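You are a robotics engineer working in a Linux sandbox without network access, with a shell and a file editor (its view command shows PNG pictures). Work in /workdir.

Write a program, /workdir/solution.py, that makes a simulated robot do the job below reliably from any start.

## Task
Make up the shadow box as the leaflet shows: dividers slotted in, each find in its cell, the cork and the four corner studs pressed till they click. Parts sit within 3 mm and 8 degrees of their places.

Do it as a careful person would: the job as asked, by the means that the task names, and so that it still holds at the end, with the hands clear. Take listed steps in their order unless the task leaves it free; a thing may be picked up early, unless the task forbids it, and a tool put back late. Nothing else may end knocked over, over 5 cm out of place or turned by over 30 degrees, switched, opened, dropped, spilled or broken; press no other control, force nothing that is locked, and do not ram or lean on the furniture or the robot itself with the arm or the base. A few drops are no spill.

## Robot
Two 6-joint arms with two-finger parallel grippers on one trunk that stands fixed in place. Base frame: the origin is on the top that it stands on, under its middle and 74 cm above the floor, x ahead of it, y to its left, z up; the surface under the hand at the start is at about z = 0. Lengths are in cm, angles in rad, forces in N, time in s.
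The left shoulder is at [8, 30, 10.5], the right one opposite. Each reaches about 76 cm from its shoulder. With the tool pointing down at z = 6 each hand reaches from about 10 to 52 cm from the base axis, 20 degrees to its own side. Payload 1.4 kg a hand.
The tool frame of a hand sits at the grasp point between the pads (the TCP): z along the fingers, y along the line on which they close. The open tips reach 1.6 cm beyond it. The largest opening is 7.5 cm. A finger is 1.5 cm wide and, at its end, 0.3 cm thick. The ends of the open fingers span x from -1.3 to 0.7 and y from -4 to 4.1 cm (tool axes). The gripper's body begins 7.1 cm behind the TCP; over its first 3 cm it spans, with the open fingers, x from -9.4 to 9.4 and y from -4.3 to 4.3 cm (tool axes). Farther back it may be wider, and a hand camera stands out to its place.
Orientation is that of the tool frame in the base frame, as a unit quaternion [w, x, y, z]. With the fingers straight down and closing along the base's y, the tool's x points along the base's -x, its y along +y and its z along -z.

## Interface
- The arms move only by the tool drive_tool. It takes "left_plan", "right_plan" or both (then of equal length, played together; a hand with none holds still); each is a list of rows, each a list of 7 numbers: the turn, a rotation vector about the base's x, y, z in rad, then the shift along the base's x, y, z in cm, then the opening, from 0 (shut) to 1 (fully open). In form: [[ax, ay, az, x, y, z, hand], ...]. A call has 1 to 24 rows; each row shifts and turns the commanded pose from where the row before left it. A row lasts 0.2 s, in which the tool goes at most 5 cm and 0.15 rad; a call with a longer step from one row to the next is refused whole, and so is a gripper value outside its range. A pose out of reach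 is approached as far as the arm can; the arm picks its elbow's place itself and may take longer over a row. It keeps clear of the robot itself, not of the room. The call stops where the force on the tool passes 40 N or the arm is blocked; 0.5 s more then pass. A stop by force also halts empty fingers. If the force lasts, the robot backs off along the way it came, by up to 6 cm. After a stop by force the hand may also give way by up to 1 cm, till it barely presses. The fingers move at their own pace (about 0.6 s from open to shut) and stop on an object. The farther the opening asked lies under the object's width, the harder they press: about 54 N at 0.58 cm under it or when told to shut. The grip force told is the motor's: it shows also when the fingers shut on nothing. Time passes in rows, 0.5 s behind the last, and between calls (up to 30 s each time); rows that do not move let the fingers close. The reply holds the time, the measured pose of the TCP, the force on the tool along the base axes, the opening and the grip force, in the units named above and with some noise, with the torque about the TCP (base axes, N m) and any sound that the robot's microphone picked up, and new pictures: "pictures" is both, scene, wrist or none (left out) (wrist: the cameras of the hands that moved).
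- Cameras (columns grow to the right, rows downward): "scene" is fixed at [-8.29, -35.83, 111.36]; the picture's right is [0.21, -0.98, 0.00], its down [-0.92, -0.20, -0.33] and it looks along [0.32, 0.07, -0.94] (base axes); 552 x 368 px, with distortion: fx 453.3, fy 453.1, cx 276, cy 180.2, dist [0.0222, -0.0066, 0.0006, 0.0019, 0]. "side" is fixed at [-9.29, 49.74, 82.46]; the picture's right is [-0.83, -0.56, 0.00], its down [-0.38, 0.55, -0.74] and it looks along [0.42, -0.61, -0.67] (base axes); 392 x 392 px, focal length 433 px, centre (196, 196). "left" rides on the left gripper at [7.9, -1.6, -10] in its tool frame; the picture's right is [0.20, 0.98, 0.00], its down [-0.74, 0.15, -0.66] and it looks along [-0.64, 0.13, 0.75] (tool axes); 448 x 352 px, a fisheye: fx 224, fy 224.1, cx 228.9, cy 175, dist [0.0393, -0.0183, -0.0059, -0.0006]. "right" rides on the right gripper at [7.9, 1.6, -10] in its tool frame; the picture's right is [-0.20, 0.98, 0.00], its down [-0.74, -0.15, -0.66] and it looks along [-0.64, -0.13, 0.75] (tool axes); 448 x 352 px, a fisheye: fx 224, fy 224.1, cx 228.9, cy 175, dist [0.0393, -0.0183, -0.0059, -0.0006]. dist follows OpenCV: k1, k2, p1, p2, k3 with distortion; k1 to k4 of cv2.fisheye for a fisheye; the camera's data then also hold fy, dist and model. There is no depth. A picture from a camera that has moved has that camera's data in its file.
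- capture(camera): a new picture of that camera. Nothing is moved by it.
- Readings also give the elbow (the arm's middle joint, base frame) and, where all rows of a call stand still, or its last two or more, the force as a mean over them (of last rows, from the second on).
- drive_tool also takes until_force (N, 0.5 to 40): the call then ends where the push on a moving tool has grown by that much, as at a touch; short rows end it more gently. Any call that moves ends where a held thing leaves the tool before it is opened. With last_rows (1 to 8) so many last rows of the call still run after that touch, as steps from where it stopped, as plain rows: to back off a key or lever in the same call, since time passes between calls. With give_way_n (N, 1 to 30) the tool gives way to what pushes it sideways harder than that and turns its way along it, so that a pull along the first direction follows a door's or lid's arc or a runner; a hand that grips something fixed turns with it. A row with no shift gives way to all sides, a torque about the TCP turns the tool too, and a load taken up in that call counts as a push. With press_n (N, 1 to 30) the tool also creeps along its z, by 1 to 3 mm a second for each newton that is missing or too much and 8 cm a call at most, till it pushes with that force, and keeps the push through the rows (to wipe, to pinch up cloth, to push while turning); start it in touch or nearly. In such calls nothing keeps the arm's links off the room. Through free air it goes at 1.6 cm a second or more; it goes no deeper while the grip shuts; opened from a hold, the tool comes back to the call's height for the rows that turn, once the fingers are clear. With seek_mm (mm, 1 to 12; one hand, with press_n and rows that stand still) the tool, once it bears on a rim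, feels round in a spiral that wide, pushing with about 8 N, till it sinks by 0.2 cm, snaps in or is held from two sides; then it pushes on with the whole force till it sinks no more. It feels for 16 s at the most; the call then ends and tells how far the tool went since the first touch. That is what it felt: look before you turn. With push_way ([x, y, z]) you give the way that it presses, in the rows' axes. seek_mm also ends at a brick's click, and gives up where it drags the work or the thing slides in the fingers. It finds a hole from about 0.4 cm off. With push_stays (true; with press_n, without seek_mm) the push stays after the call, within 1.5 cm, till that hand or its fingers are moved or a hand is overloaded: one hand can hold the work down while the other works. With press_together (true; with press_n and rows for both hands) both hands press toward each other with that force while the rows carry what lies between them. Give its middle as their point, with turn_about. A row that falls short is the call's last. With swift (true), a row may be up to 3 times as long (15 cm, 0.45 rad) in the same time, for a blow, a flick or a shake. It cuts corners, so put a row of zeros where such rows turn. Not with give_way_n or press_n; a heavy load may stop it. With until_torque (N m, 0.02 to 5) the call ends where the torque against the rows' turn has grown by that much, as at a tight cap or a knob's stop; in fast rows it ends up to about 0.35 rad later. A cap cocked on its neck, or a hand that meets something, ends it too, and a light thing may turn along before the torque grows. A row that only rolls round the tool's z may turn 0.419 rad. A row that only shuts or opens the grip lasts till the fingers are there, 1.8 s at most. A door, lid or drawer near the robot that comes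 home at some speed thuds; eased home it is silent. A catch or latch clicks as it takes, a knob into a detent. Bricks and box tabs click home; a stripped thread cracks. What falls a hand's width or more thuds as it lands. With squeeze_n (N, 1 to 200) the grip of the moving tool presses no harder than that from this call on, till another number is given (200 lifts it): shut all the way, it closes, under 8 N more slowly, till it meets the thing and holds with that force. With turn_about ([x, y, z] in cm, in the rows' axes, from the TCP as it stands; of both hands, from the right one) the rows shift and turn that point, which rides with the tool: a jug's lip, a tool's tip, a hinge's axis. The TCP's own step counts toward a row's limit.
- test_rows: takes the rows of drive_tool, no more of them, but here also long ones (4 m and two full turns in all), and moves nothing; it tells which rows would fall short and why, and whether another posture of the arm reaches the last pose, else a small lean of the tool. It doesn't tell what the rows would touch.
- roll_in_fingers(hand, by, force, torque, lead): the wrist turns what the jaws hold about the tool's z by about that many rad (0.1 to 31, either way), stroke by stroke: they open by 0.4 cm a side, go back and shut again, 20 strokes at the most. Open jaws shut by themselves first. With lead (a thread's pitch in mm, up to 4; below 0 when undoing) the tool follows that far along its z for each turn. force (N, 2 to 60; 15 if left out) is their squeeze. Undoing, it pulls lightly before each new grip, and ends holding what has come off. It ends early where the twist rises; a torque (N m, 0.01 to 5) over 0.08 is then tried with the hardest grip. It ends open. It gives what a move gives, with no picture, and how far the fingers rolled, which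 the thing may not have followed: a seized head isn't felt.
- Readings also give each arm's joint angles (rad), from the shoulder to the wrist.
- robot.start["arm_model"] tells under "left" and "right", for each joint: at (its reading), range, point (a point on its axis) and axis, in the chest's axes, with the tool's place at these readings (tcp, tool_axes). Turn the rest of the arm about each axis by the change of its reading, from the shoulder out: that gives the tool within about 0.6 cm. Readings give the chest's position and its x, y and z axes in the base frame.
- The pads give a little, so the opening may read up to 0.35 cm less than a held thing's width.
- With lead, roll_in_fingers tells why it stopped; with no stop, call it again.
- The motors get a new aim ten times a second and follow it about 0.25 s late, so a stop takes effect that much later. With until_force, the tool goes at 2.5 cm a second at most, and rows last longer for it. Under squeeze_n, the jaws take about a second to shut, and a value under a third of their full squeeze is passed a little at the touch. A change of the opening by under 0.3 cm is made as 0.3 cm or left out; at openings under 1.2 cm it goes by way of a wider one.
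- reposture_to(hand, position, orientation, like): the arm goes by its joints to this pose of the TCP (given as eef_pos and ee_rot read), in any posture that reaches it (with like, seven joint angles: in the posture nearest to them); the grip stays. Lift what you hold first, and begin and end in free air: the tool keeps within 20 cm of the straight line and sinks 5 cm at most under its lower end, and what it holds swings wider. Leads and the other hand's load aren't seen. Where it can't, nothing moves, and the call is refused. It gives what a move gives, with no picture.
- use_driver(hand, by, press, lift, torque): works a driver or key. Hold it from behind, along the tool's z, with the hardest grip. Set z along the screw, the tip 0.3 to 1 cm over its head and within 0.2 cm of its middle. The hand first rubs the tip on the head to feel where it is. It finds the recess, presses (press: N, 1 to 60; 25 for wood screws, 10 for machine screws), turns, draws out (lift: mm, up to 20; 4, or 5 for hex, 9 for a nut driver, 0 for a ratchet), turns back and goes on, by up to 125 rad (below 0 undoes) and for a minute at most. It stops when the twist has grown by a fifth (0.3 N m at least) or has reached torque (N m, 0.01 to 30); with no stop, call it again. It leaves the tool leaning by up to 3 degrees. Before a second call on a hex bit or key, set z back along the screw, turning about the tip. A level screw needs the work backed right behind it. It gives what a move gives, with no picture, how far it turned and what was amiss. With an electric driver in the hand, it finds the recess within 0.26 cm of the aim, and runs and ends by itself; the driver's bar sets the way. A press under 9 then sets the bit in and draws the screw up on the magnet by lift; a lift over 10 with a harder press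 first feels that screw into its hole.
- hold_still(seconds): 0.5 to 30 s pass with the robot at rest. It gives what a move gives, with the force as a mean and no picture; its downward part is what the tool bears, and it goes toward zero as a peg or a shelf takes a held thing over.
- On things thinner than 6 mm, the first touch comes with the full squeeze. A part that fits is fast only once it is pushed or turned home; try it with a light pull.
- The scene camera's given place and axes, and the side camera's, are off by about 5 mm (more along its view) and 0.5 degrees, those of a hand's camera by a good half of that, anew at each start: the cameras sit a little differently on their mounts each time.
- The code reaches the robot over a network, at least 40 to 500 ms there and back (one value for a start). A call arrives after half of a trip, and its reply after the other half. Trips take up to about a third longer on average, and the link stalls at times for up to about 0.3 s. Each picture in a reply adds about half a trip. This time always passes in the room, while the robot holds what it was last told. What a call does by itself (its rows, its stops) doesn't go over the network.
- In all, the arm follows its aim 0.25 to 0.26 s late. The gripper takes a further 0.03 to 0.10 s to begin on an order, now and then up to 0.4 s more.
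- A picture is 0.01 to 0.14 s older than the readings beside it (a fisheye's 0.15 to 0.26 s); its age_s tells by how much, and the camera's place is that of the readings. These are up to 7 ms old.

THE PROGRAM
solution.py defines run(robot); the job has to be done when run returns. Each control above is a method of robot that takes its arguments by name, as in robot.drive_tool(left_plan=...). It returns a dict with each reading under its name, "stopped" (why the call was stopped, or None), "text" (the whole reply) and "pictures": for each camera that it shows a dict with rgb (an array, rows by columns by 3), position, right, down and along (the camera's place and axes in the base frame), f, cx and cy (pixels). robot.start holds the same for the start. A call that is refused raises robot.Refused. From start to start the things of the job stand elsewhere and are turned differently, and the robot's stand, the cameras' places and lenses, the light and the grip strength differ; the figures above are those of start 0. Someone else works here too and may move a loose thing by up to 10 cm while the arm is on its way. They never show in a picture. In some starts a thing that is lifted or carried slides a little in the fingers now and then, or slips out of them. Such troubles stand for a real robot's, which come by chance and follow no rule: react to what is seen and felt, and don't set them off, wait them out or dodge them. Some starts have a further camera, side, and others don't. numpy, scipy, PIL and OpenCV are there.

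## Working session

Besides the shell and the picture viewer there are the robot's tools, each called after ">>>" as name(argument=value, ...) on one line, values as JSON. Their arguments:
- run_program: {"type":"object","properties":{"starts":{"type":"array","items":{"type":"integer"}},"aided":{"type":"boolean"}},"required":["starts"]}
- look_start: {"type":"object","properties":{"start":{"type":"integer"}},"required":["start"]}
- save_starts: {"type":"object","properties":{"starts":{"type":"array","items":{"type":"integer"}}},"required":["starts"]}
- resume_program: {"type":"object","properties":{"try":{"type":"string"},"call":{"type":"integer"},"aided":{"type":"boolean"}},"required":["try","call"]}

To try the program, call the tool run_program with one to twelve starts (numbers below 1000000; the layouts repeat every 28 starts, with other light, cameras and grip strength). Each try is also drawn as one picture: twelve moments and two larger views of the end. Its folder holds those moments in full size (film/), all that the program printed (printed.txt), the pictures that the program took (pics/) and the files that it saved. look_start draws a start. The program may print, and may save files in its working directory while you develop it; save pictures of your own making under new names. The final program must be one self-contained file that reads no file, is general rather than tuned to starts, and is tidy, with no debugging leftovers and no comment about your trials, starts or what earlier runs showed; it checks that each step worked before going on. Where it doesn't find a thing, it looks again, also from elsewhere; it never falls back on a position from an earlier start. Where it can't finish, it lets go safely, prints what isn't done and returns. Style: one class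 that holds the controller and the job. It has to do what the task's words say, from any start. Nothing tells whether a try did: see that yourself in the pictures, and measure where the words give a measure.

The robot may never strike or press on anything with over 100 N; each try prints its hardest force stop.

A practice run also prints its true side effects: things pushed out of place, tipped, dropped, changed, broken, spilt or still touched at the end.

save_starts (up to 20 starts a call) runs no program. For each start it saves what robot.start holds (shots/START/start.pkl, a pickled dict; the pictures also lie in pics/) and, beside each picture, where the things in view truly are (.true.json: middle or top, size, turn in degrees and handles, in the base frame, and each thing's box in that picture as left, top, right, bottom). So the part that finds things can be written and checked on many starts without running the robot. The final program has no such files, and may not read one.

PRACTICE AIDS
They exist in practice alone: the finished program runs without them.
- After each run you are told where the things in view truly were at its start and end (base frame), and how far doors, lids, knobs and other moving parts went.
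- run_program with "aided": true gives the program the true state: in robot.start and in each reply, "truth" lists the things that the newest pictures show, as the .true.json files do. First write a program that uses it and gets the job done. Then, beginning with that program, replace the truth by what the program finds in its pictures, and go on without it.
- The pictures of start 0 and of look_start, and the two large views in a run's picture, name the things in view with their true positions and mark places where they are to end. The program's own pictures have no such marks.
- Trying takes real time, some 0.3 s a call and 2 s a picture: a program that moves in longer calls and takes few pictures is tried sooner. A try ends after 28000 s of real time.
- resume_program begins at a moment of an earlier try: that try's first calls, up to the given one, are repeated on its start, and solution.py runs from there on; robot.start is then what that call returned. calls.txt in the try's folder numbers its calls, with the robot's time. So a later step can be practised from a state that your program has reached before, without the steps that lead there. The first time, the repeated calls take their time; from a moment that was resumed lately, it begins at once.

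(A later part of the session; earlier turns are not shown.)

View /workdir/v/a.png

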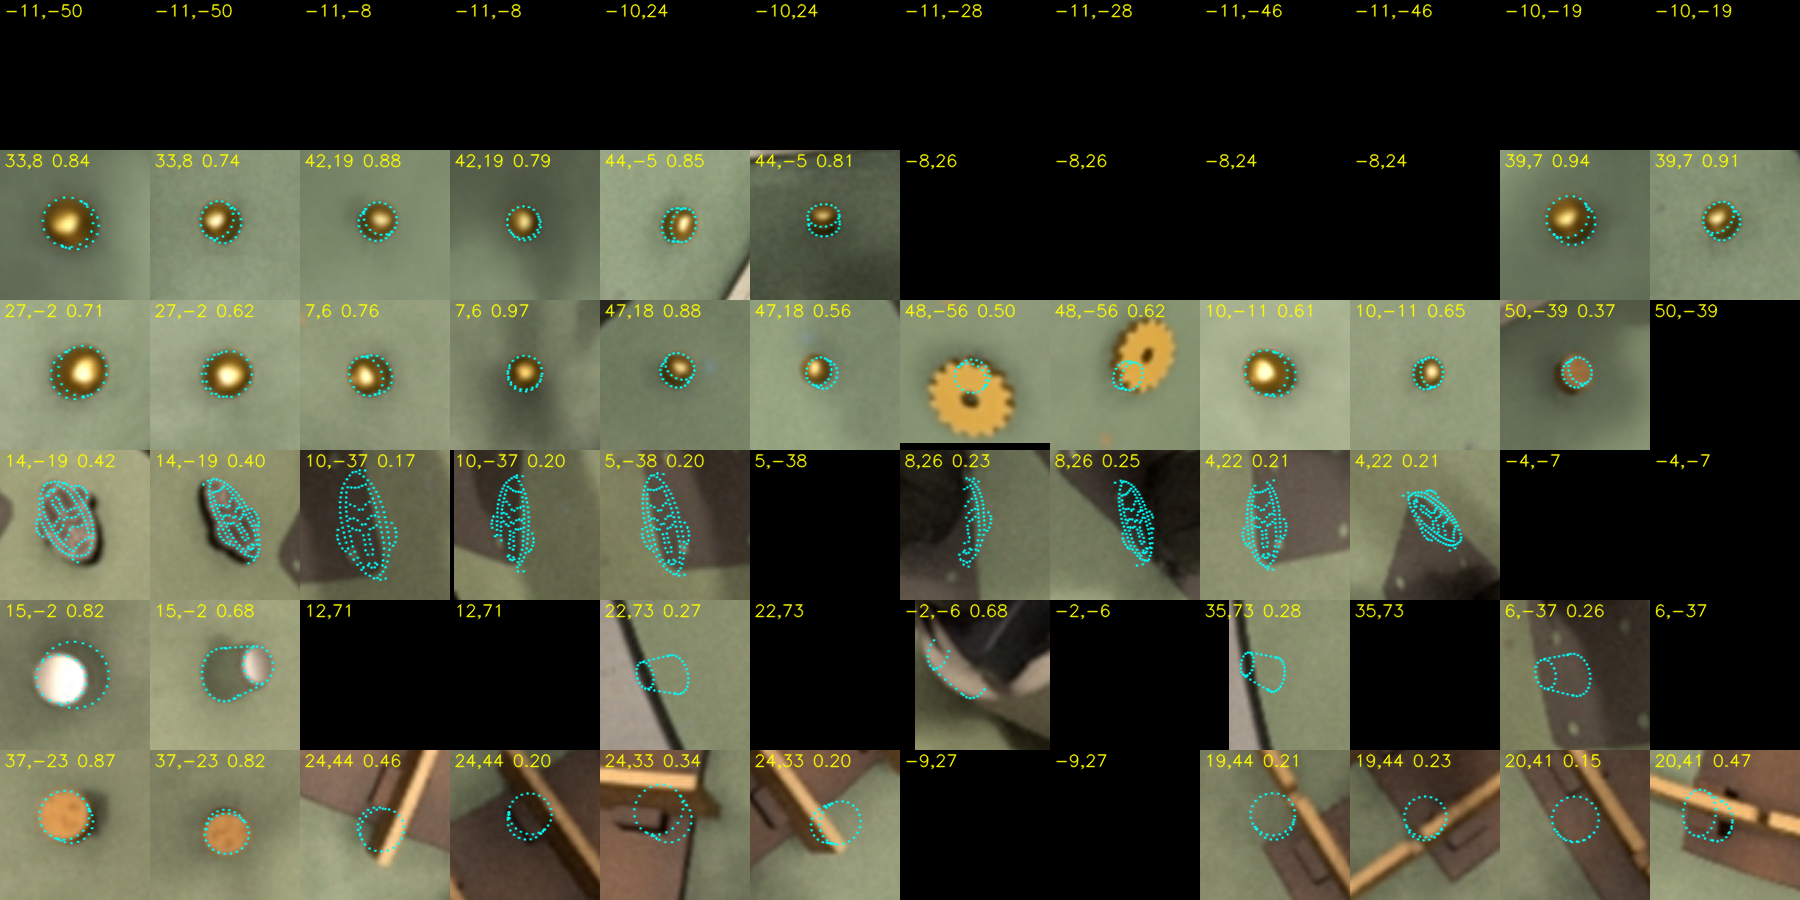

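```bash
cd /workdir; ls; wc -l src/*.py tools/*.py; cat src/a_geometry.py src/b_arm.py
```

```text
build
pics
runs
shots
solution.py
src
start0
tools
v
   103 src/a_geometry.py
    97 src/b_arm.py
    94 src/c_models.py
   146 src/d_vision.py
   185 src/e_things.py
   157 src/f_search.py
   338 src/m_job.py
    81 src/n_find.py
    28 tools/armcal.py
    62 tools/base.py
    33 tools/boxcal.py
   115 tools/boxcal2.py
    19 tools/boxcal3.py
    30 tools/bundle.py
    33 tools/cam.py
    64 tools/dev.py
    33 tools/findtest.py
    33 tools/fingercal.py
    56 tools/kin.py
    16 tools/lib.py
    14 tools/mont.py
    44 tools/partcal.py
    45 tools/rackcal.py
    32 tools/selfcal.py
     8 tools/up.py
  1866 total
"""Make up the shadow box: slot in the dividers, set each find in its cell, press in the cork and the studs.

The hand cameras do the measuring. Each arm is calibrated against the box, each part is fitted as a
solid model on the table, in the fingers and in its place, and the soft arm is servoed onto the target.
Lengths are in cm and angles in rad; poses are 4 x 4 matrices.
"""
from functools import lru_cache
from types import SimpleNamespace as Record

import cv2
import numpy as np
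from scipy.ndimage import gaussian_filter1d
from scipy.optimize import linear_sum_assignment

cv2.setNumThreads(1)
norm = np.linalg.norm
DEG = np.pi / 180
HANDS = ("left", "right")


# ---------------------------------------------------------------------------------------------- poses

def pose(place=(0, 0, 0), turn=(0, 0, 0)):
    """The pose at a place, turned by a rotation vector."""
    T = np.eye(4)
    T[:3, :3] = cv2.Rodrigues(np.array(turn, float))[0]
    T[:3, 3] = place
    return T


def flat_pose(x, y, yaw=0.0, z=0.0):
    return pose((x, y, z), (0, 0, yaw))


def inverse(T):
    out = np.eye(4)
    out[:3, :3] = T[:3, :3].T
    out[:3, 3] = -T[:3, 3] @ T[:3, :3]
    return out


def apply(T, points):
    return np.asarray(points) @ T[:3, :3].T + T[:3, 3]


def turn_of(T):
    """The rotation vector of a pose."""
    return cv2.Rodrigues(T[:3, :3])[0].ravel()


def offset(A, B):
    """Pose B in the axes of pose A, as [shift, turn]."""
    D = inverse(A) @ B
    return np.r_[D[:3, 3], turn_of(D)]


def nudged(T, step):
    """The pose moved by [shift, turn] in its own axes."""
    return T @ pose(step[:3], step[3:])


def shifted(T, shift):
    """The pose moved along the axes that it is given in."""
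    return pose(shift) @ T


def raised(T, height):
    return shifted(T, (0, 0, height))


def yaw_of(T):
    return np.arctan2(T[1, 0], T[0, 0])


def tilt_of(T):
    return np.arccos(np.clip(T[2, 2], -1, 1))


def levelled(T, z=0.0):
    return flat_pose(T[0, 3], T[1, 3], yaw_of(T), z)


def wrap(angle, period=2 * np.pi):
    return (angle + period / 2) % period - period / 2


def tool_pose(place, yaw, lean=0.0):
    """The tool pointing down, its camera looking along yaw, its fingers leaning that way by lean."""
    return pose(place, (0, 0, yaw)) @ pose(turn=(0, np.pi - lean, 0))


def pose_from_reading(place, quaternion):
    w, v = quaternion[0], np.array(quaternion[1:], float)
    return pose(place, v / max(norm(v), 1e-9) * 2 * np.arctan2(norm(v), w))


def pose_from_axes(place, axes):
    u, _, vt = np.linalg.svd(np.array(axes, float).T)
    T = pose(place)
    T[:3, :3] = u @ vt
    return T


# ------------------------------------------------------------------------------------------------ arm

SHOULDER = {"left": np.array([6, 30, 10.5]), "right": np.array([6, -30, 10.5])}
MIRROR = {"left": np.diag([1.0, -1, 1, 1]), "right": np.eye(4)}
JOINT_LOW = np.array([-2.583, -1.536, 0.035, -1.536, 0.035, -2.059])
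JOINT_HIGH = np.array([3.019, 2.059, 3.054, 1.536, 3.107, 2.059])
UPPER_ARM, FOREARM, WRIST = 26.4, np.array([-6, 0, 24.5]), 7.4
TCP_FROM_WRIST = np.array([4.4, 0, 16.63])
CAMERA_MOUNT = pose_from_axes((7.88, 1.63, -10), [(-0.203, 0.9792, 0), (-0.7384, -0.153, -0.6568),
                                                  (-0.6431, -0.1334, 0.754)])
CAMERA = {"right": CAMERA_MOUNT, "left": MIRROR["left"] @ CAMERA_MOUNT @ np.diag([-1.0, 1, 1, 1])}
FULL_OPENING = 7.5
TIP = 1.6  # how far the fingertips reach beyond the TCP
QUARTER_TURN = pose(turn=(-np.pi / 2, 0, 0))


def forward(hand, q):
    """The poses of the upper arm, the forearm, the wrist and the tool at these joint angles."""
    upper = pose(turn=(0, 0, q[0])) @ pose((2, 0, 0), (0, q[1], 0))
    fore = upper @ pose((0, 0, UPPER_ARM), (0, q[2], 0))
    wrist = fore @ pose(FOREARM, (0, q[3], 0))
    tool = wrist @ pose((0, 0, WRIST), (q[4], 0, 0)) @ pose(turn=(0, q[5], 0)) @ QUARTER_TURN @ pose(TCP_FROM_WRIST)
    return pose(SHOULDER[hand]) @ MIRROR[hand] @ np.array([upper, fore, wrist, tool]) @ MIRROR[hand]


def joints_for(hand, T):
    """The joint angles that give this tool pose, or None where it is too far."""
    T = MIRROR[hand] @ shifted(T, -SHOULDER[hand]) @ MIRROR[hand]
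    wrist = apply(T, -TCP_FROM_WRIST)
    azimuth = np.arctan2(wrist[1], wrist[0])
    T = pose(turn=(0, 0, -azimuth)) @ T
    pitch, swing = np.arctan2(T[0, 2], T[2, 2]) % (2 * np.pi), np.arccos(np.clip(T[1, 2], -1, 1))
    roll = (pose(turn=(0, pitch, 0)) @ pose(turn=(swing, 0, 0))).T[:3, :3] @ T[:3, 0]
    out, up = np.hypot(*wrist[:2]) - 2 - WRIST * np.sin(pitch), wrist[2] - WRIST * np.cos(pitch)
    length = norm(FOREARM)
    cosine = (out ** 2 + up ** 2 - UPPER_ARM ** 2 - length ** 2) / (2 * UPPER_ARM * length)
    if abs(cosine) > 1:
        return None
    bend = np.arccos(cosine)
    shoulder = np.arctan2(out, up) - np.arctan2(length * np.sin(bend), UPPER_ARM + length * cosine)
    elbow = bend - np.arctan2(FOREARM[0], FOREARM[2])
    return np.array([azimuth, shoulder, elbow, pitch - shoulder - elbow, swing, np.arctan2(-roll[2], roll[0])])


def joint_margin(q):
    """How far the joints are from their ends and the elbow from being stretched."""
    return -1.0 if q is None else min((q - JOINT_LOW).min(), (JOINT_HIGH - q).min(), q[2] - 0.45)


def joint_errors(errors, q):
    """How far the links stand from the motors' readings: six offsets and four sags under gravity."""
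    upper, fore, hand = np.sin(np.cumsum(q[1:4]))
    return errors[:6] + [0, errors[6] * upper + errors[7] * fore, errors[8] * fore, errors[9] * hand, 0, 0]


def finger_points(opening, sections):
    """Corners of both fingers in the tool's axes; a section is (z, back x, thickness)."""
    return np.array([[[(x, side * (opening / 2 + y), z) for x in (0.66, back) for y in (0, thickness)]
                      for z, back, thickness in sections] for side in (-1, 1)])


FINGER_SECTIONS = [(1.6, -0.5, 0.27), (0.7, -1.25, 0.39), (-0.3, -2.1, 0.56), (-1.25, -3.0, 0.73), (-3.2, -4.7, 1.55),
                   (-5.3, -6.4, 2.45), (-7.2, -8.0, 2.45)]
TIP_CORNERS = np.array([(0.63, 0, TIP), (-0.5, 0, TIP), (-3.0, 0, -1.25)])
# Spheres round the links: (index in forward(), x, y, z, radius).
LINK_SPHERES = np.array([(0, 0, 0, 3, 4.5), (0, 0, 0, 8, 4), (0, 0, 0, 13, 4), (0, 0, 0, 19, 4.2), (0, 0, 0, 26.4, 5),
                         (1, -6, 0, 3, 4.8), (1, -6, 0, 11, 3.8), (1, -6, 0, 18, 3.8),
                         (2, 0, 0, 0, 4.2), (2, 0, 0, 7.4, 4), (2, -6, 0, 7.7, 3.3), (3, -4.4, 0, -12, 3.5), (3, 3.5, 0, -11.5, 1.5),
                         *[(3, 9.2, y, -11.8, 1.8) for y in (-1.7, 1.7)],
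                         *[(3, x, y, -8.2, 2.4) for x in (-7.4, -1) for y in (-2.6, 2.6)]])
HAND_SPHERES = LINK_SPHERES[:, 0] >= 2
FINGER_SPHERES = np.array([(x, y, z, radius) for y in (-1.7, 1.7) for x, z, radius in ((0, 0.3, 1.2), (-0.8, -3.2, 2.5), (-4, -5.2, 2.8))])
# The arms' feet and the mast: (x, y, z, radius).
FIXED_SPHERES = np.array([*[(6, y, z, 4.8) for y in (-30, 30) for z in (2, 6.5, 11)], (0, 0, 1, 5.8), (0, 0, 6, 4.7),
                          *[(-0.37 * (z - 8), 0, z, 2.8) for z in range(12, 64, 4)]])
PARKED = np.array([0, -0.35, 1.35, 0.5, np.pi / 2, 0])


def link_spheres(links):
    """The spheres round an arm whose links stand at these poses, as rows of (x, y, z, radius)."""
    frames = links[LINK_SPHERES[:, 0].astype(int)]
    return np.c_[np.einsum("nij,nj->ni", frames[:, :3, :3], LINK_SPHERES[:, 1:4]) + frames[:, :3, 3], LINK_SPHERES[:, 4]]


def sphere_gaps(some, others):
    return norm(some[:, None, :3] - others[:, :3], axis=2) - some[:, 3:] - others[:, 3]


def finger_cloud(opening):
    """Points all over the lower part of both fingers, in the tool's axes."""
    sections = np.array(FINGER_SECTIONS)[::-1].T
    z = TIP - np.array([0, 0.3, 0.6, 1, 1.4, 1.9, 2.4, 3, 3.7, 4.5])
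    x = np.linspace(0.66, np.interp(z, sections[0], sections[1]), 7)
    y = opening / 2 + np.outer([0, 1], np.interp(z, sections[0], sections[2]))
    return np.stack(np.broadcast_arrays(x[:, None], np.r_[y, -y], z), -1).reshape(-1, 3)
```

```bash
cd /workdir; cat src/c_models.py src/d_vision.py src/e_things.py
```

```text
# --------------------------------------------------------------------------------------- solid models
# A model is a union of upright cones (x, y, bottom radius, top radius, bottom, top) and blocks
# (x, y, half length, half width, bottom, top), with sampled lines (point, direction) for its other edges.

def line(a, b, spacing=0.4):
    a, b = np.array(a, float), np.array(b, float)
    count = max(1, round(norm(b - a) / spacing))
    along = (np.arange(count)[:, None] + 0.5) / count
    return np.c_[a + (b - a) * along, np.tile((b - a) / norm(b - a), (count, 1))]


def outline(corners, z, spacing=0.4, closed=True):
    ends = zip(corners, [*corners[1:], corners[0]] if closed else corners[1:])
    return np.vstack([line((*a, z), (*b, z), spacing) for a, b in ends])


def rectangle(x, y, a, b, z, spacing=0.6):
    return outline([(x - a, y - b), (x + a, y - b), (x + a, y + b), (x - a, y + b)], z, spacing)


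def circle(x, y, radius, z, spacing=0.3):
    angle = np.linspace(0, 2 * np.pi, max(8, round(2 * np.pi * radius / spacing)), endpoint=False)
    cos, sin = np.cos(angle), np.sin(angle)
    return np.c_[x + radius * cos, y + radius * sin, 0 * angle + z, -sin, cos, 0 * angle]


def block_edges(x, y, a, b, bottom, top, spacing=0.6):
    corners = [line((x + i * a, y + j * b, bottom), (x + i * a, y + j * b, top), spacing)
               for i in (-1, 1) for j in (-1, 1)]
    return np.vstack([rectangle(x, y, a, b, bottom, spacing), rectangle(x, y, a, b, top, spacing), *corners])


def model(cones=(), blocks=(), lines=(), drawn=False):
    """A solid; where it is drawn, its lines are light strokes rather than edges."""
    cones, blocks = np.array(cones, float).reshape(-1, 6), np.array(blocks, float).reshape(-1, 6)
    reach = max(norm(abs(piece[:2]) + piece[2:4]) for piece in [np.zeros(6), *cones, *blocks])
    return Record(cones=cones, blocks=blocks, lines=np.vstack([np.empty((0, 6)), *lines]), drawn=drawn, reach=reach)


def turned_model(cones, rings):
    """A round solid from cones (bottom radius, top radius, bottom, top) and its sharp rings (radius, z)."""
    return model([(0, 0, *cone) for cone in cones], lines=[circle(0, 0, radius, z, 0.22) for radius, z in rings])


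def edges_of(solid, eye):
    """The model's lines and the sides of its cones as seen from the eye."""
    found = [solid.lines]
    for x, y, low, high, bottom, top in solid.cones:
        away = eye[:2] - (x, y)
        touching = (low + (high - low) * (eye[2] - bottom) / (top - bottom)) / max(norm(away), 1e-6)
        if abs(touching) < 1:
            for angle in np.arctan2(away[1], away[0]) + np.array([-1, 1]) * np.arccos(touching):
                cos, sin = np.cos(angle), np.sin(angle)
                found.append(line((x + low * cos, y + low * sin, bottom), (x + high * cos, y + high * sin, top), 0.35))
    return np.vstack(found)


def hides(solid, eye, points, swell=-0.03):
    """Which of the points the model, grown by swell, hides from the eye."""
    sight = eye - points
    sight[np.abs(sight) < 1e-9] = 1e-9
    hidden = np.zeros(len(points), bool)
    if len(solid.blocks):
        x, y, a, b, bottom, top = solid.blocks.T
        ends = [(corner[None] - points[:, None]) / sight[:, None]
                for corner in (np.c_[x - a, y - b, bottom] - swell, np.c_[x + a, y + b, top] + swell)]
        hidden |= (np.maximum(np.minimum(*ends).max(2), 0) < np.minimum(np.maximum(*ends).min(2), 1)).any(1)
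    if len(solid.cones):
        x, y, low, high, bottom, top = solid.cones.T
        ends = [(z - points[:, 2:]) / sight[:, 2:] for z in (bottom - swell, top + swell)]
        first, last = np.maximum(np.minimum(*ends), 0), np.minimum(np.maximum(*ends), 1)
        dx, dy = points[:, :1] - x, points[:, 1:2] - y
        nearest = -(dx * sight[:, :1] + dy * sight[:, 1:2]) / (sight[:, :2] ** 2).sum(1, keepdims=True)
        for t in (first, last, np.clip(nearest, first, last)):
            radius = low + (high - low) * np.clip((points[:, 2:] + t * sight[:, 2:] - bottom) / (top - bottom), 0, 1)
            hidden |= ((first < last) & (np.hypot(dx + t * sight[:, :1], dy + t * sight[:, 1:2]) < radius + swell)).any(1)
    return hidden


def distance_to(solid, points):
    """The distance of each point from the model; below zero inside it."""
    gaps = []
    x, y, z = (points[:, i:i + 1] for i in range(3))
    if len(solid.blocks):
        cx, cy, a, b, bottom, top = solid.blocks.T
        gaps.append(np.stack([abs(x - cx) - a, abs(y - cy) - b, np.maximum(bottom - z, z - top)]))
    if len(solid.cones):
        cx, cy, low, high, bottom, top = solid.cones.T
        side = np.hypot(x - cx, y - cy) - np.maximum(low, high)
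        gaps.append(np.stack([side, np.minimum(side, 0), np.maximum(bottom - z, z - top)]))
    gaps = np.concatenate(gaps, 2)
    return (norm(np.maximum(gaps, 0), axis=0) + np.minimum(gaps.max(0), 0)).min(1)


# --------------------------------------------------------------------------------------------- vision

def lens_of(picture):
    return (picture["f"], picture.get("fy", picture["f"]), picture["cx"], picture["cy"],
            tuple(picture.get("dist", [0] * 5)), picture.get("model") == "fisheye", picture["rgb"].shape[:2])


def project(lens, points):
    """The pixels of points given in the camera's axes."""
    fx, fy, cx, cy, k, fisheye, _ = lens
    x, y, z = np.moveaxis(points, -1, 0)
    if fisheye:
        radius = np.hypot(x, y) + 1e-12
        angle = np.arctan2(radius, z)
        scale = angle * np.polyval([*k[::-1], 1], np.minimum(angle, 1.2) ** 2) / radius
        return np.stack([x * scale * fx + cx, y * scale * fy + cy], -1)
    x, y = x / np.maximum(z, 1e-3), y / np.maximum(z, 1e-3)
    square = np.minimum(x * x + y * y, 1)
    scale = np.polyval([k[4], k[1], k[0], 1], square) + 2 * k[2] * np.clip(y, -1, 1) + 2 * k[3] * np.clip(x, -1, 1)
    return np.stack([(x * scale + k[3] * square) * fx + cx, (y * scale + k[2] * square) * fy + cy], -1)


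@lru_cache(maxsize=8)
def pixel_rays(lens):
    """The unit ray of every pixel, in the camera's axes."""
    fx, fy, cx, cy, _, fisheye, shape = lens
    pixels = np.indices(shape)[::-1].transpose(1, 2, 0)
    plane = (pixels - (cx, cy)) / (fx, fy)
    for _ in range(8):
        radius = norm(plane, axis=2, keepdims=True)
        rays = np.dstack([plane * np.sinc(radius / np.pi), np.cos(radius)] if fisheye else [plane, np.ones(shape)])
        plane = plane + (pixels - project(lens, rays)) / (fx, fy)
    return (rays / norm(rays, axis=2, keepdims=True)).astype(np.float32)


def sample(image, pixels, outside=0.0):
    """The image's values at pixels of shape (rows, columns, 2)."""
    return cv2.remap(image, pixels.astype(np.float32), None, cv2.INTER_LINEAR, borderValue=(outside,) * 3)


def edge_strength(image, pixels, normals, reach, drawn):
    """Steps along the normals, and how strong an edge, or a light stroke, lies at each of them."""
    steps = np.arange(-reach - 2, reach + 2.01, 0.5)
    across = pixels[:, None] + normals[:, None] * steps[:, None]
    along = (normals[:, ::-1] * (-1, 1))[:, None] * 0.8
    colour = sum(cv2.remap(image, (across + side * along).astype(np.float32), None, cv2.INTER_CUBIC,
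                           borderMode=cv2.BORDER_REPLICATE) for side in (-1, 0, 1)) / 3
    if drawn:
        change = np.maximum(gaussian_filter1d(colour, 1.5, axis=1) - gaussian_filter1d(colour, 3.0, axis=1), 0) * 2
    else:
        change = gaussian_filter1d(colour, 1.0 if reach < 4 else 2.0, axis=1, order=1) * 2
    return steps, norm(change, axis=2) / (colour.mean((1, 2))[:, None] + 40)


def seen_edges(view, solid, T, others=()):
    """The edge points of the model at pose T in the camera's axes that show, their pixels and their normals."""
    eye = inverse(T)[:3, 3]
    edges = edges_of(solid, eye)
    edges = edges[~hides(solid, eye, edges[:, :3])]
    points = apply(T, edges[:, :3])
    pixels = project(view.lens, points)
    tangents = (project(view.lens, points + 0.01 * edges[:, 3:] @ T[:3, :3].T) - pixels) * 100
    length = norm(tangents, axis=1)
    keep = (length * norm(points, axis=1) > 0.25 * view.lens[0]) & (sample(view.clear, pixels[None])[0] > 200)
    for other, where in others:
        back = inverse(where)
        keep &= ~hides(other, back[:3, 3], apply(back, points), 0.12)
    return edges[keep, :3], pixels[keep], (tangents[:, ::-1] * (1, -1) / (length[:, None] + 1e-9))[keep]


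def match_edges(view, pixels, normals, reach, drawn=False):
    """For each edge point: how far along its normal the picture's edge lies, and how much that counts."""
    steps, strength = edge_strength(view.image, pixels, normals, reach, drawn)
    before, here, after = strength[:, :-2], strength[:, 1:-1], strength[:, 2:]
    steps = steps[1:-1]
    merit = ((here >= before) & (here > after) & (abs(steps) <= reach)) * here ** 0.7 * np.exp(-0.5 * (steps / reach) ** 2)
    best = np.arange(len(pixels)), merit.argmax(1)
    fraction = 0.25 * (before[best] - after[best]) / np.minimum(before[best] - 2 * here[best] + after[best], -1e-9)
    weight = np.minimum(1, here[best] / 0.15) * (merit[best] > 0) * (here[best] > 0.035)
    return steps[best[1]] + np.clip(fraction, -0.25, 0.25), weight


def edge_jacobian(lens, T, points, normals):
    """How the points move along their normals with a [shift, turn] of the model."""
    moved = project(lens, apply(T, points[None] + np.r_[np.zeros((1, 3)), np.eye(3) * 1e-3][:, None]))
    slope = ((moved[1:] - moved[0]) * normals).sum(2).T * 1e3
    return np.c_[slope, np.cross(points, slope)]


def fit(view, solid, expected, spread, reaches, start=None, others=()):
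    """Fit the model's pose in the camera's axes to the picture's edges.

    It is expected with the given spread (standard deviations or a covariance of [shift, turn]). Returns the
    pose, the information that the picture holds on it, and the share of its edge points that were found.
    """
    T = expected if start is None else start
    prior = np.diag(np.array(spread, float) ** -2) if np.ndim(spread) == 1 else np.linalg.inv(spread)
    result = Record(pose=T, information=np.zeros((6, 6)), share=0.0, count=0)
    for reach in reaches:
        points, pixels, normals = seen_edges(view, solid, T, others)
        if len(points) < 8:
            break
        misses, weight = match_edges(view, pixels, normals, reach, solid.drawn)
        J = edge_jacobian(view.lens, T, points, normals)
        scale, step = max(0.35, reach / 4), np.zeros(6)
        for turn in range(5):
            robust = weight ** 2 / (1 + ((misses - J @ step) / (scale if turn else 3 * scale)) ** 2) / (2 * scale) ** 2
            information = J.T @ (J * robust[:, None])
            step = np.linalg.solve(information + prior, J.T @ (robust * misses) - prior @ offset(expected, T))
        T = nudged(T, step)
        found = (abs(misses - J @ step) < 0.7) * np.minimum(1, 2 * weight)
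        result = Record(pose=T, information=information, share=found.mean(), count=found.sum())
    return result


def edge_field(view, drawn):
    """The direction of edges, or of light strokes, as (cos, sin) of twice its angle; it fades where they are weak."""
    smooth = np.log(cv2.GaussianBlur(view.image, (0, 0), 0.8) + 20)
    if drawn:
        xx, xy, yy = (cv2.Sobel(smooth.mean(2), -1, *order) / -4 for order in ((2, 0), (1, 1), (0, 2)))
        scale = (xx + yy > 0) / (np.hypot(xx - yy, 2 * xy) + 0.08)
    else:
        dx, dy = cv2.Sobel(smooth, -1, 1, 0) / 8, cv2.Sobel(smooth, -1, 0, 1) / 8
        xx, xy, yy = (dx * dx).sum(2), (dx * dy).sum(2), (dy * dy).sum(2)
        scale = 1 / (xx + yy + 0.006)
    return (np.dstack([xx - yy, 2 * xy]) * (scale * (view.clear > 200))[..., None]).astype(np.float32)


def scan(view, solid, T, reach, turns=(0,), spacing=0.3, others=()):
    """Poses of the model, shifted in its plane by up to reach and turned, that suit the edges; the best first."""
    field = cv2.GaussianBlur(edge_field(view, solid.drawn), (0, 0), 0.25 * spacing * view.lens[0] / norm(T[:3, 3]))
    steps = np.arange(-round(reach / spacing), round(reach / spacing) + 1) * spacing
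    shifts = np.stack(np.meshgrid(steps, steps, [0]), -1).reshape(-1, 3)
    found = []
    for turn in turns:
        points, _, normals = seen_edges(view, solid, T @ flat_pose(0, 0, turn), others)
        if len(points) >= 8:
            some = np.linspace(0, len(points) - 1, min(250, len(points))).astype(int)
            pixels = project(view.lens, apply(T, apply(flat_pose(0, 0, turn), points[some]) + shifts[:, None]))
            x, y = normals[some].T
            score = (sample(field, pixels) * np.c_[x * x - y * y, 2 * x * y]).sum(2).mean(1).reshape(len(steps), -1)
            peaks = np.flatnonzero(score >= cv2.dilate(score, np.ones((3, 3), np.uint8)))
            found += [(score.flat[peak], T @ flat_pose(*shifts[peak, :2], turn)) for peak in peaks]
    return [where for _, where in sorted(found, key=lambda pair: -pair[0])]


# ------------------------------------------------------------------------------------------ the things

FLOOR, RIM = 0.66, 3.14
BOX_LENGTH, BOX_WIDTH, INNER_LENGTH, INNER_WIDTH = 12.9, 7.2, 11.8, 6.1  # all from the middle
CORNER_PINS = [(i * 12.35, j * 6.65) for i, j in ((-1, -1), (-1, 1), (1, 1), (1, -1))]


def cell(column, row):
    """The middle of a cell; columns count from the leaflet's left, row 1 is the far one and -1 the near one."""
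    return (column - 1.5) * 6, row * 3.15


def box_model():
    cones, blocks, lines = [], [], []

    def post(place, radius, bottom, top, rounded=False):
        cones.append((*place, radius, radius, bottom, top - rounded * radius * 0.6))
        lines.extend([circle(*place, radius, bottom, 0.4), circle(*place, radius * (0.7 if rounded else 1), top, 0.4)])

    def block(place, a, b, bottom, top):
        blocks.append((*place, a, b, bottom, top))
        lines.append(block_edges(*blocks[-1]))

    for place in (cell(0, 1), cell(3, -1)):
        post(place, 0.28, FLOOR, 2.52, rounded=True)
    for place in (cell(0, -1), cell(3, 1)):
        post(place, 0.79, FLOOR, 2.13)
        post(place, 0.285, 2.13, 4.1, rounded=True)
    post(cell(2, 1), 1.43, FLOOR, 1.29)
    lines.append(circle(*cell(2, 1), 1.06, 1.29, 0.4))
    post(cell(2, -1), 1.05, FLOOR, 1.56)
    post(cell(2, -1), 0.52, 1.56, 2.96, rounded=True)
    block(cell(1, 1), 0.79, 1.49, FLOOR, 2.31)
    block(cell(1, 1), 0.27, 0.77, 2.31, 2.78)
    block(cell(1, -1), 1.48, 2.59, FLOOR, 2.46)
    lines.append(rectangle(*cell(1, -1), 1.14, 2.26, 2.46))
    cones += [(*place, 0.17, 0.17, RIM, 3.7) for place in CORNER_PINS]
    lines.append(rectangle(0, 0, BOX_LENGTH, BOX_WIDTH, RIM))
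    for side in (-1, 1):
        blocks += [(side * 12.35, 0, 0.55, BOX_WIDTH, 0, RIM), (0, side * 6.65, BOX_LENGTH, 0.55, 0, RIM)]
        for x in (-9, -3, 3, 9):
            lines += [rectangle(x * 1.004, side * 3.19, 2.68, 2.87, FLOOR, 0.75),
                      line((x - 2.5, side * INNER_WIDTH, RIM), (x + 2.5, side * INNER_WIDTH, RIM), 0.6)]
        for other in (-1, 1):
            x, y = side * INNER_LENGTH, side * INNER_WIDTH
            lines += [line((x, other * 0.5, RIM), (x, other * 5.8, RIM), 0.6),
                      line((x, other * 0.23, 1), (x, other * 0.23, RIM), 0.7)]
            lines += [line((slot + other * 0.23, y, 1), (slot + other * 0.23, y, RIM), 0.7) for slot in (-6, 0, 6)]
    return model(cones, blocks, lines)


def open_fingers_model():
    """The outline of the fully open fingers as a hand's camera sees them, in the tool's axes."""
    lines = []
    for side in (-1, 1):
        outer, knee, shoulder, back, middle, root, tip, tip_end = (
            (x, side * (FULL_OPENING / 2 + y), z) for x, y, z in
            ((0.63, 0.298, 1.3), (0.66, 0.731, -1.25), (0.678, 2.192, -4.8), (-0.504, -0.018, 1.5),
             (-3.264, 0.097, -1.6), (-5.355, 0.249, -4), (0.522, 0, 1.6), (0.522, 0.12, 1.6)))
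        lines += [line(outer, knee, 0.3), line(knee, shoulder), line(back, middle), line(middle, root, 0.7),
                  line(tip, tip_end, 0.04)]
    return model(lines=lines)


def rack_model():
    clips = [(i * 4, y + j * 0.53, 0.78, 0.27, PLATE, 1.2) for i in (-1, 1) for j in (-1, 1) for y in (-6.75, -2.25, 2.25, 6.75)]
    return model(blocks=[(0, 0, RACK_WIDTH, RACK_LENGTH, 0, PLATE), *clips])


def divider_model(half_length, notches, from_top):
    """A strip that stands on its edge along x, notched to half its height."""
    open_side, whole_side, middle = (2.55, 0.03, 1.27) if from_top else (0.03, 2.55, 1.3)
    ends = [-half_length, *[x + side * 0.26 for x in notches for side in (-1, 1)], half_length]
    corners, blocks = [], [(0, 0, half_length, 0.205, *sorted((whole_side, middle)))]
    for a, b in zip(ends[::2], ends[1::2]):
        corners += [(a, middle), (a, open_side), (b, open_side), (b, middle)]
        blocks.append(((a + b) / 2, 0, (b - a) / 2, 0.205, 0.03, 2.55))
    corners[0], corners[-1] = (-half_length, whole_side), (half_length, whole_side)
    lines = []
    for (x, z), (next_x, next_z) in zip(corners, corners[1:] + corners[:1]):
        lines += [line((x, y, z), (next_x, y, next_z), 0.45) for y in (-0.205, 0.205)]
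        lines.append(line((x, -0.205, z), (x, 0.205, z), 0.14))
    return model(blocks=blocks, lines=lines)


def disc_model(radius):
    return turned_model([(radius, radius, 0.03, 0.77)], [(radius, 0.03), (radius, 0.77), (0.36, 0.77)])


def cog_model(teeth, radius, half_tooth):
    tooth = [(radius - 0.23, -half_tooth), (radius, -half_tooth), (radius, half_tooth), (radius - 0.23, half_tooth)]
    corners = [corner for k in range(teeth) for corner in tooth @ flat_pose(0, 0, -2 * np.pi * (k + 0.6) / teeth)[:2, :2]]
    return model([(0, 0, radius - 0.05, radius - 0.05, 0, 0.78)], lines=[outline(corners, 0.78, 1), circle(0, 0, 0.36, 0.78, 0.22)])


def domino_model():
    pips = [circle(i * 0.55, j * 1.1 + i * 0.55, 0.165, 0.86) for i in (-1, 0, 1) for j in (-1, 1)]
    block = (0, 0, 1.085, 2.18, 0.03, 0.86)
    return model(blocks=[block], lines=[block_edges(*block, 0.3), *pips])


def mask_model():
    """The mask with its hair toward y: the strokes of its outline, ears, face, brows, eyes, nose, hair and mouth."""
    strokes = [[(0, 2.22), (0.34, 2.01), (0.69, 1.68), (0.95, 1.16), (1.1, 0.51), (1.08, -0.49), (1.03, -0.97),
                (0.82, -1.44), (0.52, -1.87), (0, -2.21)],
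               [(1.27, 0.08), (1.45, -0.19), (1.47, -0.52), (1.28, -0.92), (1.1, -0.98)],
               [(0.54, 1.5), (0.71, 0.91), (0.79, 0.36), (0.78, -0.89), (0.6, -1.39), (0.43, -1.77)],
               [(0, -0.06), (0.35, 0.33), (0.72, 0.33)], [(0.17, -0.2), (0.52, -0.13), (0.7, 0)],
               [(0.13, -0.3), (0.13, -0.87), (0.24, -1.13), (0, -1.25)], [(0, 0.55), (0.37, 0.9), (0.6, 0.89)],
               [(0, 1.52), (0.55, 1.62)], [(0, -1.52), (0.3, -1.57), (0, -1.77)]]
    lines = [outline(np.multiply(stroke, (side, 1)), 0.88, 0.22, closed=False) for stroke in strokes for side in (-1, 1)]
    return model([(0, y, 0.8, 0.8, 0, 0.87) for y in (-1.45, 1.45)],
                 [(0, 0, 1.12, 1.4, 0, 0.87), (0, -0.42, 1.5, 0.45, 0, 0.87)], lines, drawn=True)


PLATE, RACK_LENGTH, RACK_WIDTH = 0.5, 8.5, 5.5
BOX, RACK, OPEN_FINGERS = box_model(), rack_model(), open_fingers_model()
SPOOL = turned_model([(1.17, 1.17, 0, 0.33), (1.14, 1.14, 0.33, 2.47), (1.17, 1.17, 2.47, 2.8)],
                     [(1.17, 0), (1.17, 2.47), (1.17, 2.8), (0.355, 2.8)])
BOTTLE = turned_model([(0.94, 0.94, 0, 2.0), (0.8, 0.81, 2.0, 2.97)], [(0.94, 0), (0.94, 2.0), (0.81, 2.97), (0.6, 3.1)])
CORK = turned_model([(0.38, 0.6, 0, 0.4), (0.7, 0.78, 0.4, 1.4)], [(0.38, 0), (0.7, 0.4), (0.78, 1.4)])
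THIMBLE = turned_model([(0.93, 0.62, 0, 2.13)], [(0.93, 0), (0.605, 2.13)])
STUD = turned_model([(0.63, 0.63, 0, 0.56)], [(0.63, 0), (0.63, 0.56)])


def kind_of(name, solid, width, colour, goals, entry, band, period=0.0, holds=None, pressed=False):
    """A kind of part.

    Its colour is (warmth, greenness). Its goals are its bottom's poses in the box, and it meets what takes it
    at the height entry. The fingers take it by the band between two heights, at one of its holds (x, y, the
    tool's yaw); a round part has none and no period, which is the least turn that leaves a part as it was.
    """
    height = solid.lines[:, 2].max()
    steps = np.arange(-90, 91) * 0.15
    plane = np.stack(np.meshgrid(steps, steps[70:111], [0]), -1).reshape(-1, 3)
    tall = (0, 0, 0, 0, -9, 9)
    gap = distance_to(model(solid.cones + tall, solid.blocks + tall), plane)
    return Record(name=name, solid=solid, width=width, colour=colour, goals=goals, entry=entry, band=band, period=period,
                  holds=holds, pressed=pressed, height=height, radius=norm(plane[gap < 0.1], axis=1).max(),
                  face=plane[gap < -min(0.3, 0.35 * width)] + (0, 0, height), around=plane[(gap > 0.35) & (gap < 0.8), :2])


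def in_cell(column, row, z):
    return [flat_pose(*cell(column, row), 0, z)]


def cog_holds(teeth):
    """Holds that put two teeth against each finger."""
    return [(0, 0, 2 * np.pi * (k + 0.1) / teeth + np.pi / 2) for k in range(teeth)]


WOOD = (0.46, 0.08)
KINDS = [  # in the leaflet's order
    kind_of("long divider", divider_model(12.13, (-6, 0, 6), True), 0.4, WOOD, [flat_pose(0, 0, 0, FLOOR)], RIM, (1.1, 2.55),
            np.pi, [(-4.2, 0, 0), (4.2, 0, np.pi), (1.5, 0, 0), (-1.5, 0, np.pi)]),
    kind_of("short divider", divider_model(6.41, (0,), False), 0.4, WOOD, [flat_pose(x, 0, np.pi / 2, FLOOR) for x in (-6, 0, 6)],
            RIM, (1.1, 2.55), np.pi, [(1.5, 0, 0), (-1.5, 0, np.pi)]),
    kind_of("bottle", BOTTLE, 2.0, (-0.8, -0.1), in_cell(2, 1, FLOOR), 1.29, (1.0, 2.0)),
    kind_of("teal spool", SPOOL, 2.35, (-0.85, 0.42), in_cell(3, -1, FLOOR), 2.52, (1.5, 2.8)),
    kind_of("red spool", SPOOL, 2.35, (0.93, -0.42), in_cell(0, 1, FLOOR), 2.52, (1.5, 2.8)),
    kind_of("cork", CORK, 1.6, (0.69, 0.12), in_cell(2, 1, FLOOR + 2.6), FLOOR + 3.1, (0.7, 1.4), pressed=True),
    kind_of("large bead", disc_model(1.46), 3.0, (0.78, 0.03), in_cell(0, -1, 2.13), 4.1, (0.1, 0.8)),
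    kind_of("large cog", cog_model(14, 1.66, 0.18), 3.35, (0.74, 0.22), in_cell(3, 1, 2.13), 4.1, (0.1, 0.8),
            2 * np.pi / 14, cog_holds(14)),
    kind_of("small bead", disc_model(1.0), 2.1, (0.05, 0.43), in_cell(0, -1, 2.93), 4.1, (0.15, 0.8)),
    kind_of("small cog", cog_model(10, 1.12, 0.16), 2.25, (-0.06, 0.01), in_cell(3, 1, 2.93), 4.1, (0.15, 0.8),
            2 * np.pi / 10, cog_holds(10)),
    kind_of("thimble", THIMBLE, 1.75, (-0.04, 0.01), in_cell(2, -1, 1.56), 2.96, (0.3, 1.1)),
    kind_of("domino", domino_model(), 2.2, (-0.02, 0.03), in_cell(1, -1, 2.16), 2.46, (0.35, 0.9),
            np.pi, [(0, 0, -np.pi / 2), (0, 0, np.pi / 2)]),
    kind_of("mask", mask_model(), 3.1, (0.05, 0.01), in_cell(1, 1, 2.31), 2.78, (0.1, 0.9),
            2 * np.pi, [(0, -0.37, -np.pi / 2), (0, -0.37, np.pi / 2)]),
    kind_of("corner stud", STUD, 1.25, (0.88, 0.29), [flat_pose(*pin, 0, RIM) for pin in CORNER_PINS], 3.7, (0.15, 0.6),
            pressed=True)]
LEAFLET_WIDTH, LEAFLET_HEIGHT, LEAFLET_LEAN = 21.0, 28.0, 30 * DEG  # half the width; the height along its slope


def leaflet_gap(points):
    """The distance of points from the leaflet and its stand; its foot lies along y and it leans toward x."""
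    x, y, z = points.T
    sin, cos = np.sin(LEAFLET_LEAN), np.cos(LEAFLET_LEAN)
    gaps = np.stack([np.maximum(z * sin - x * cos, x - 22), abs(y) - LEAFLET_WIDTH, z - LEAFLET_HEIGHT * cos])
    return norm(np.maximum(gaps, 0), axis=0) + np.minimum(gaps.max(0), 0)
```

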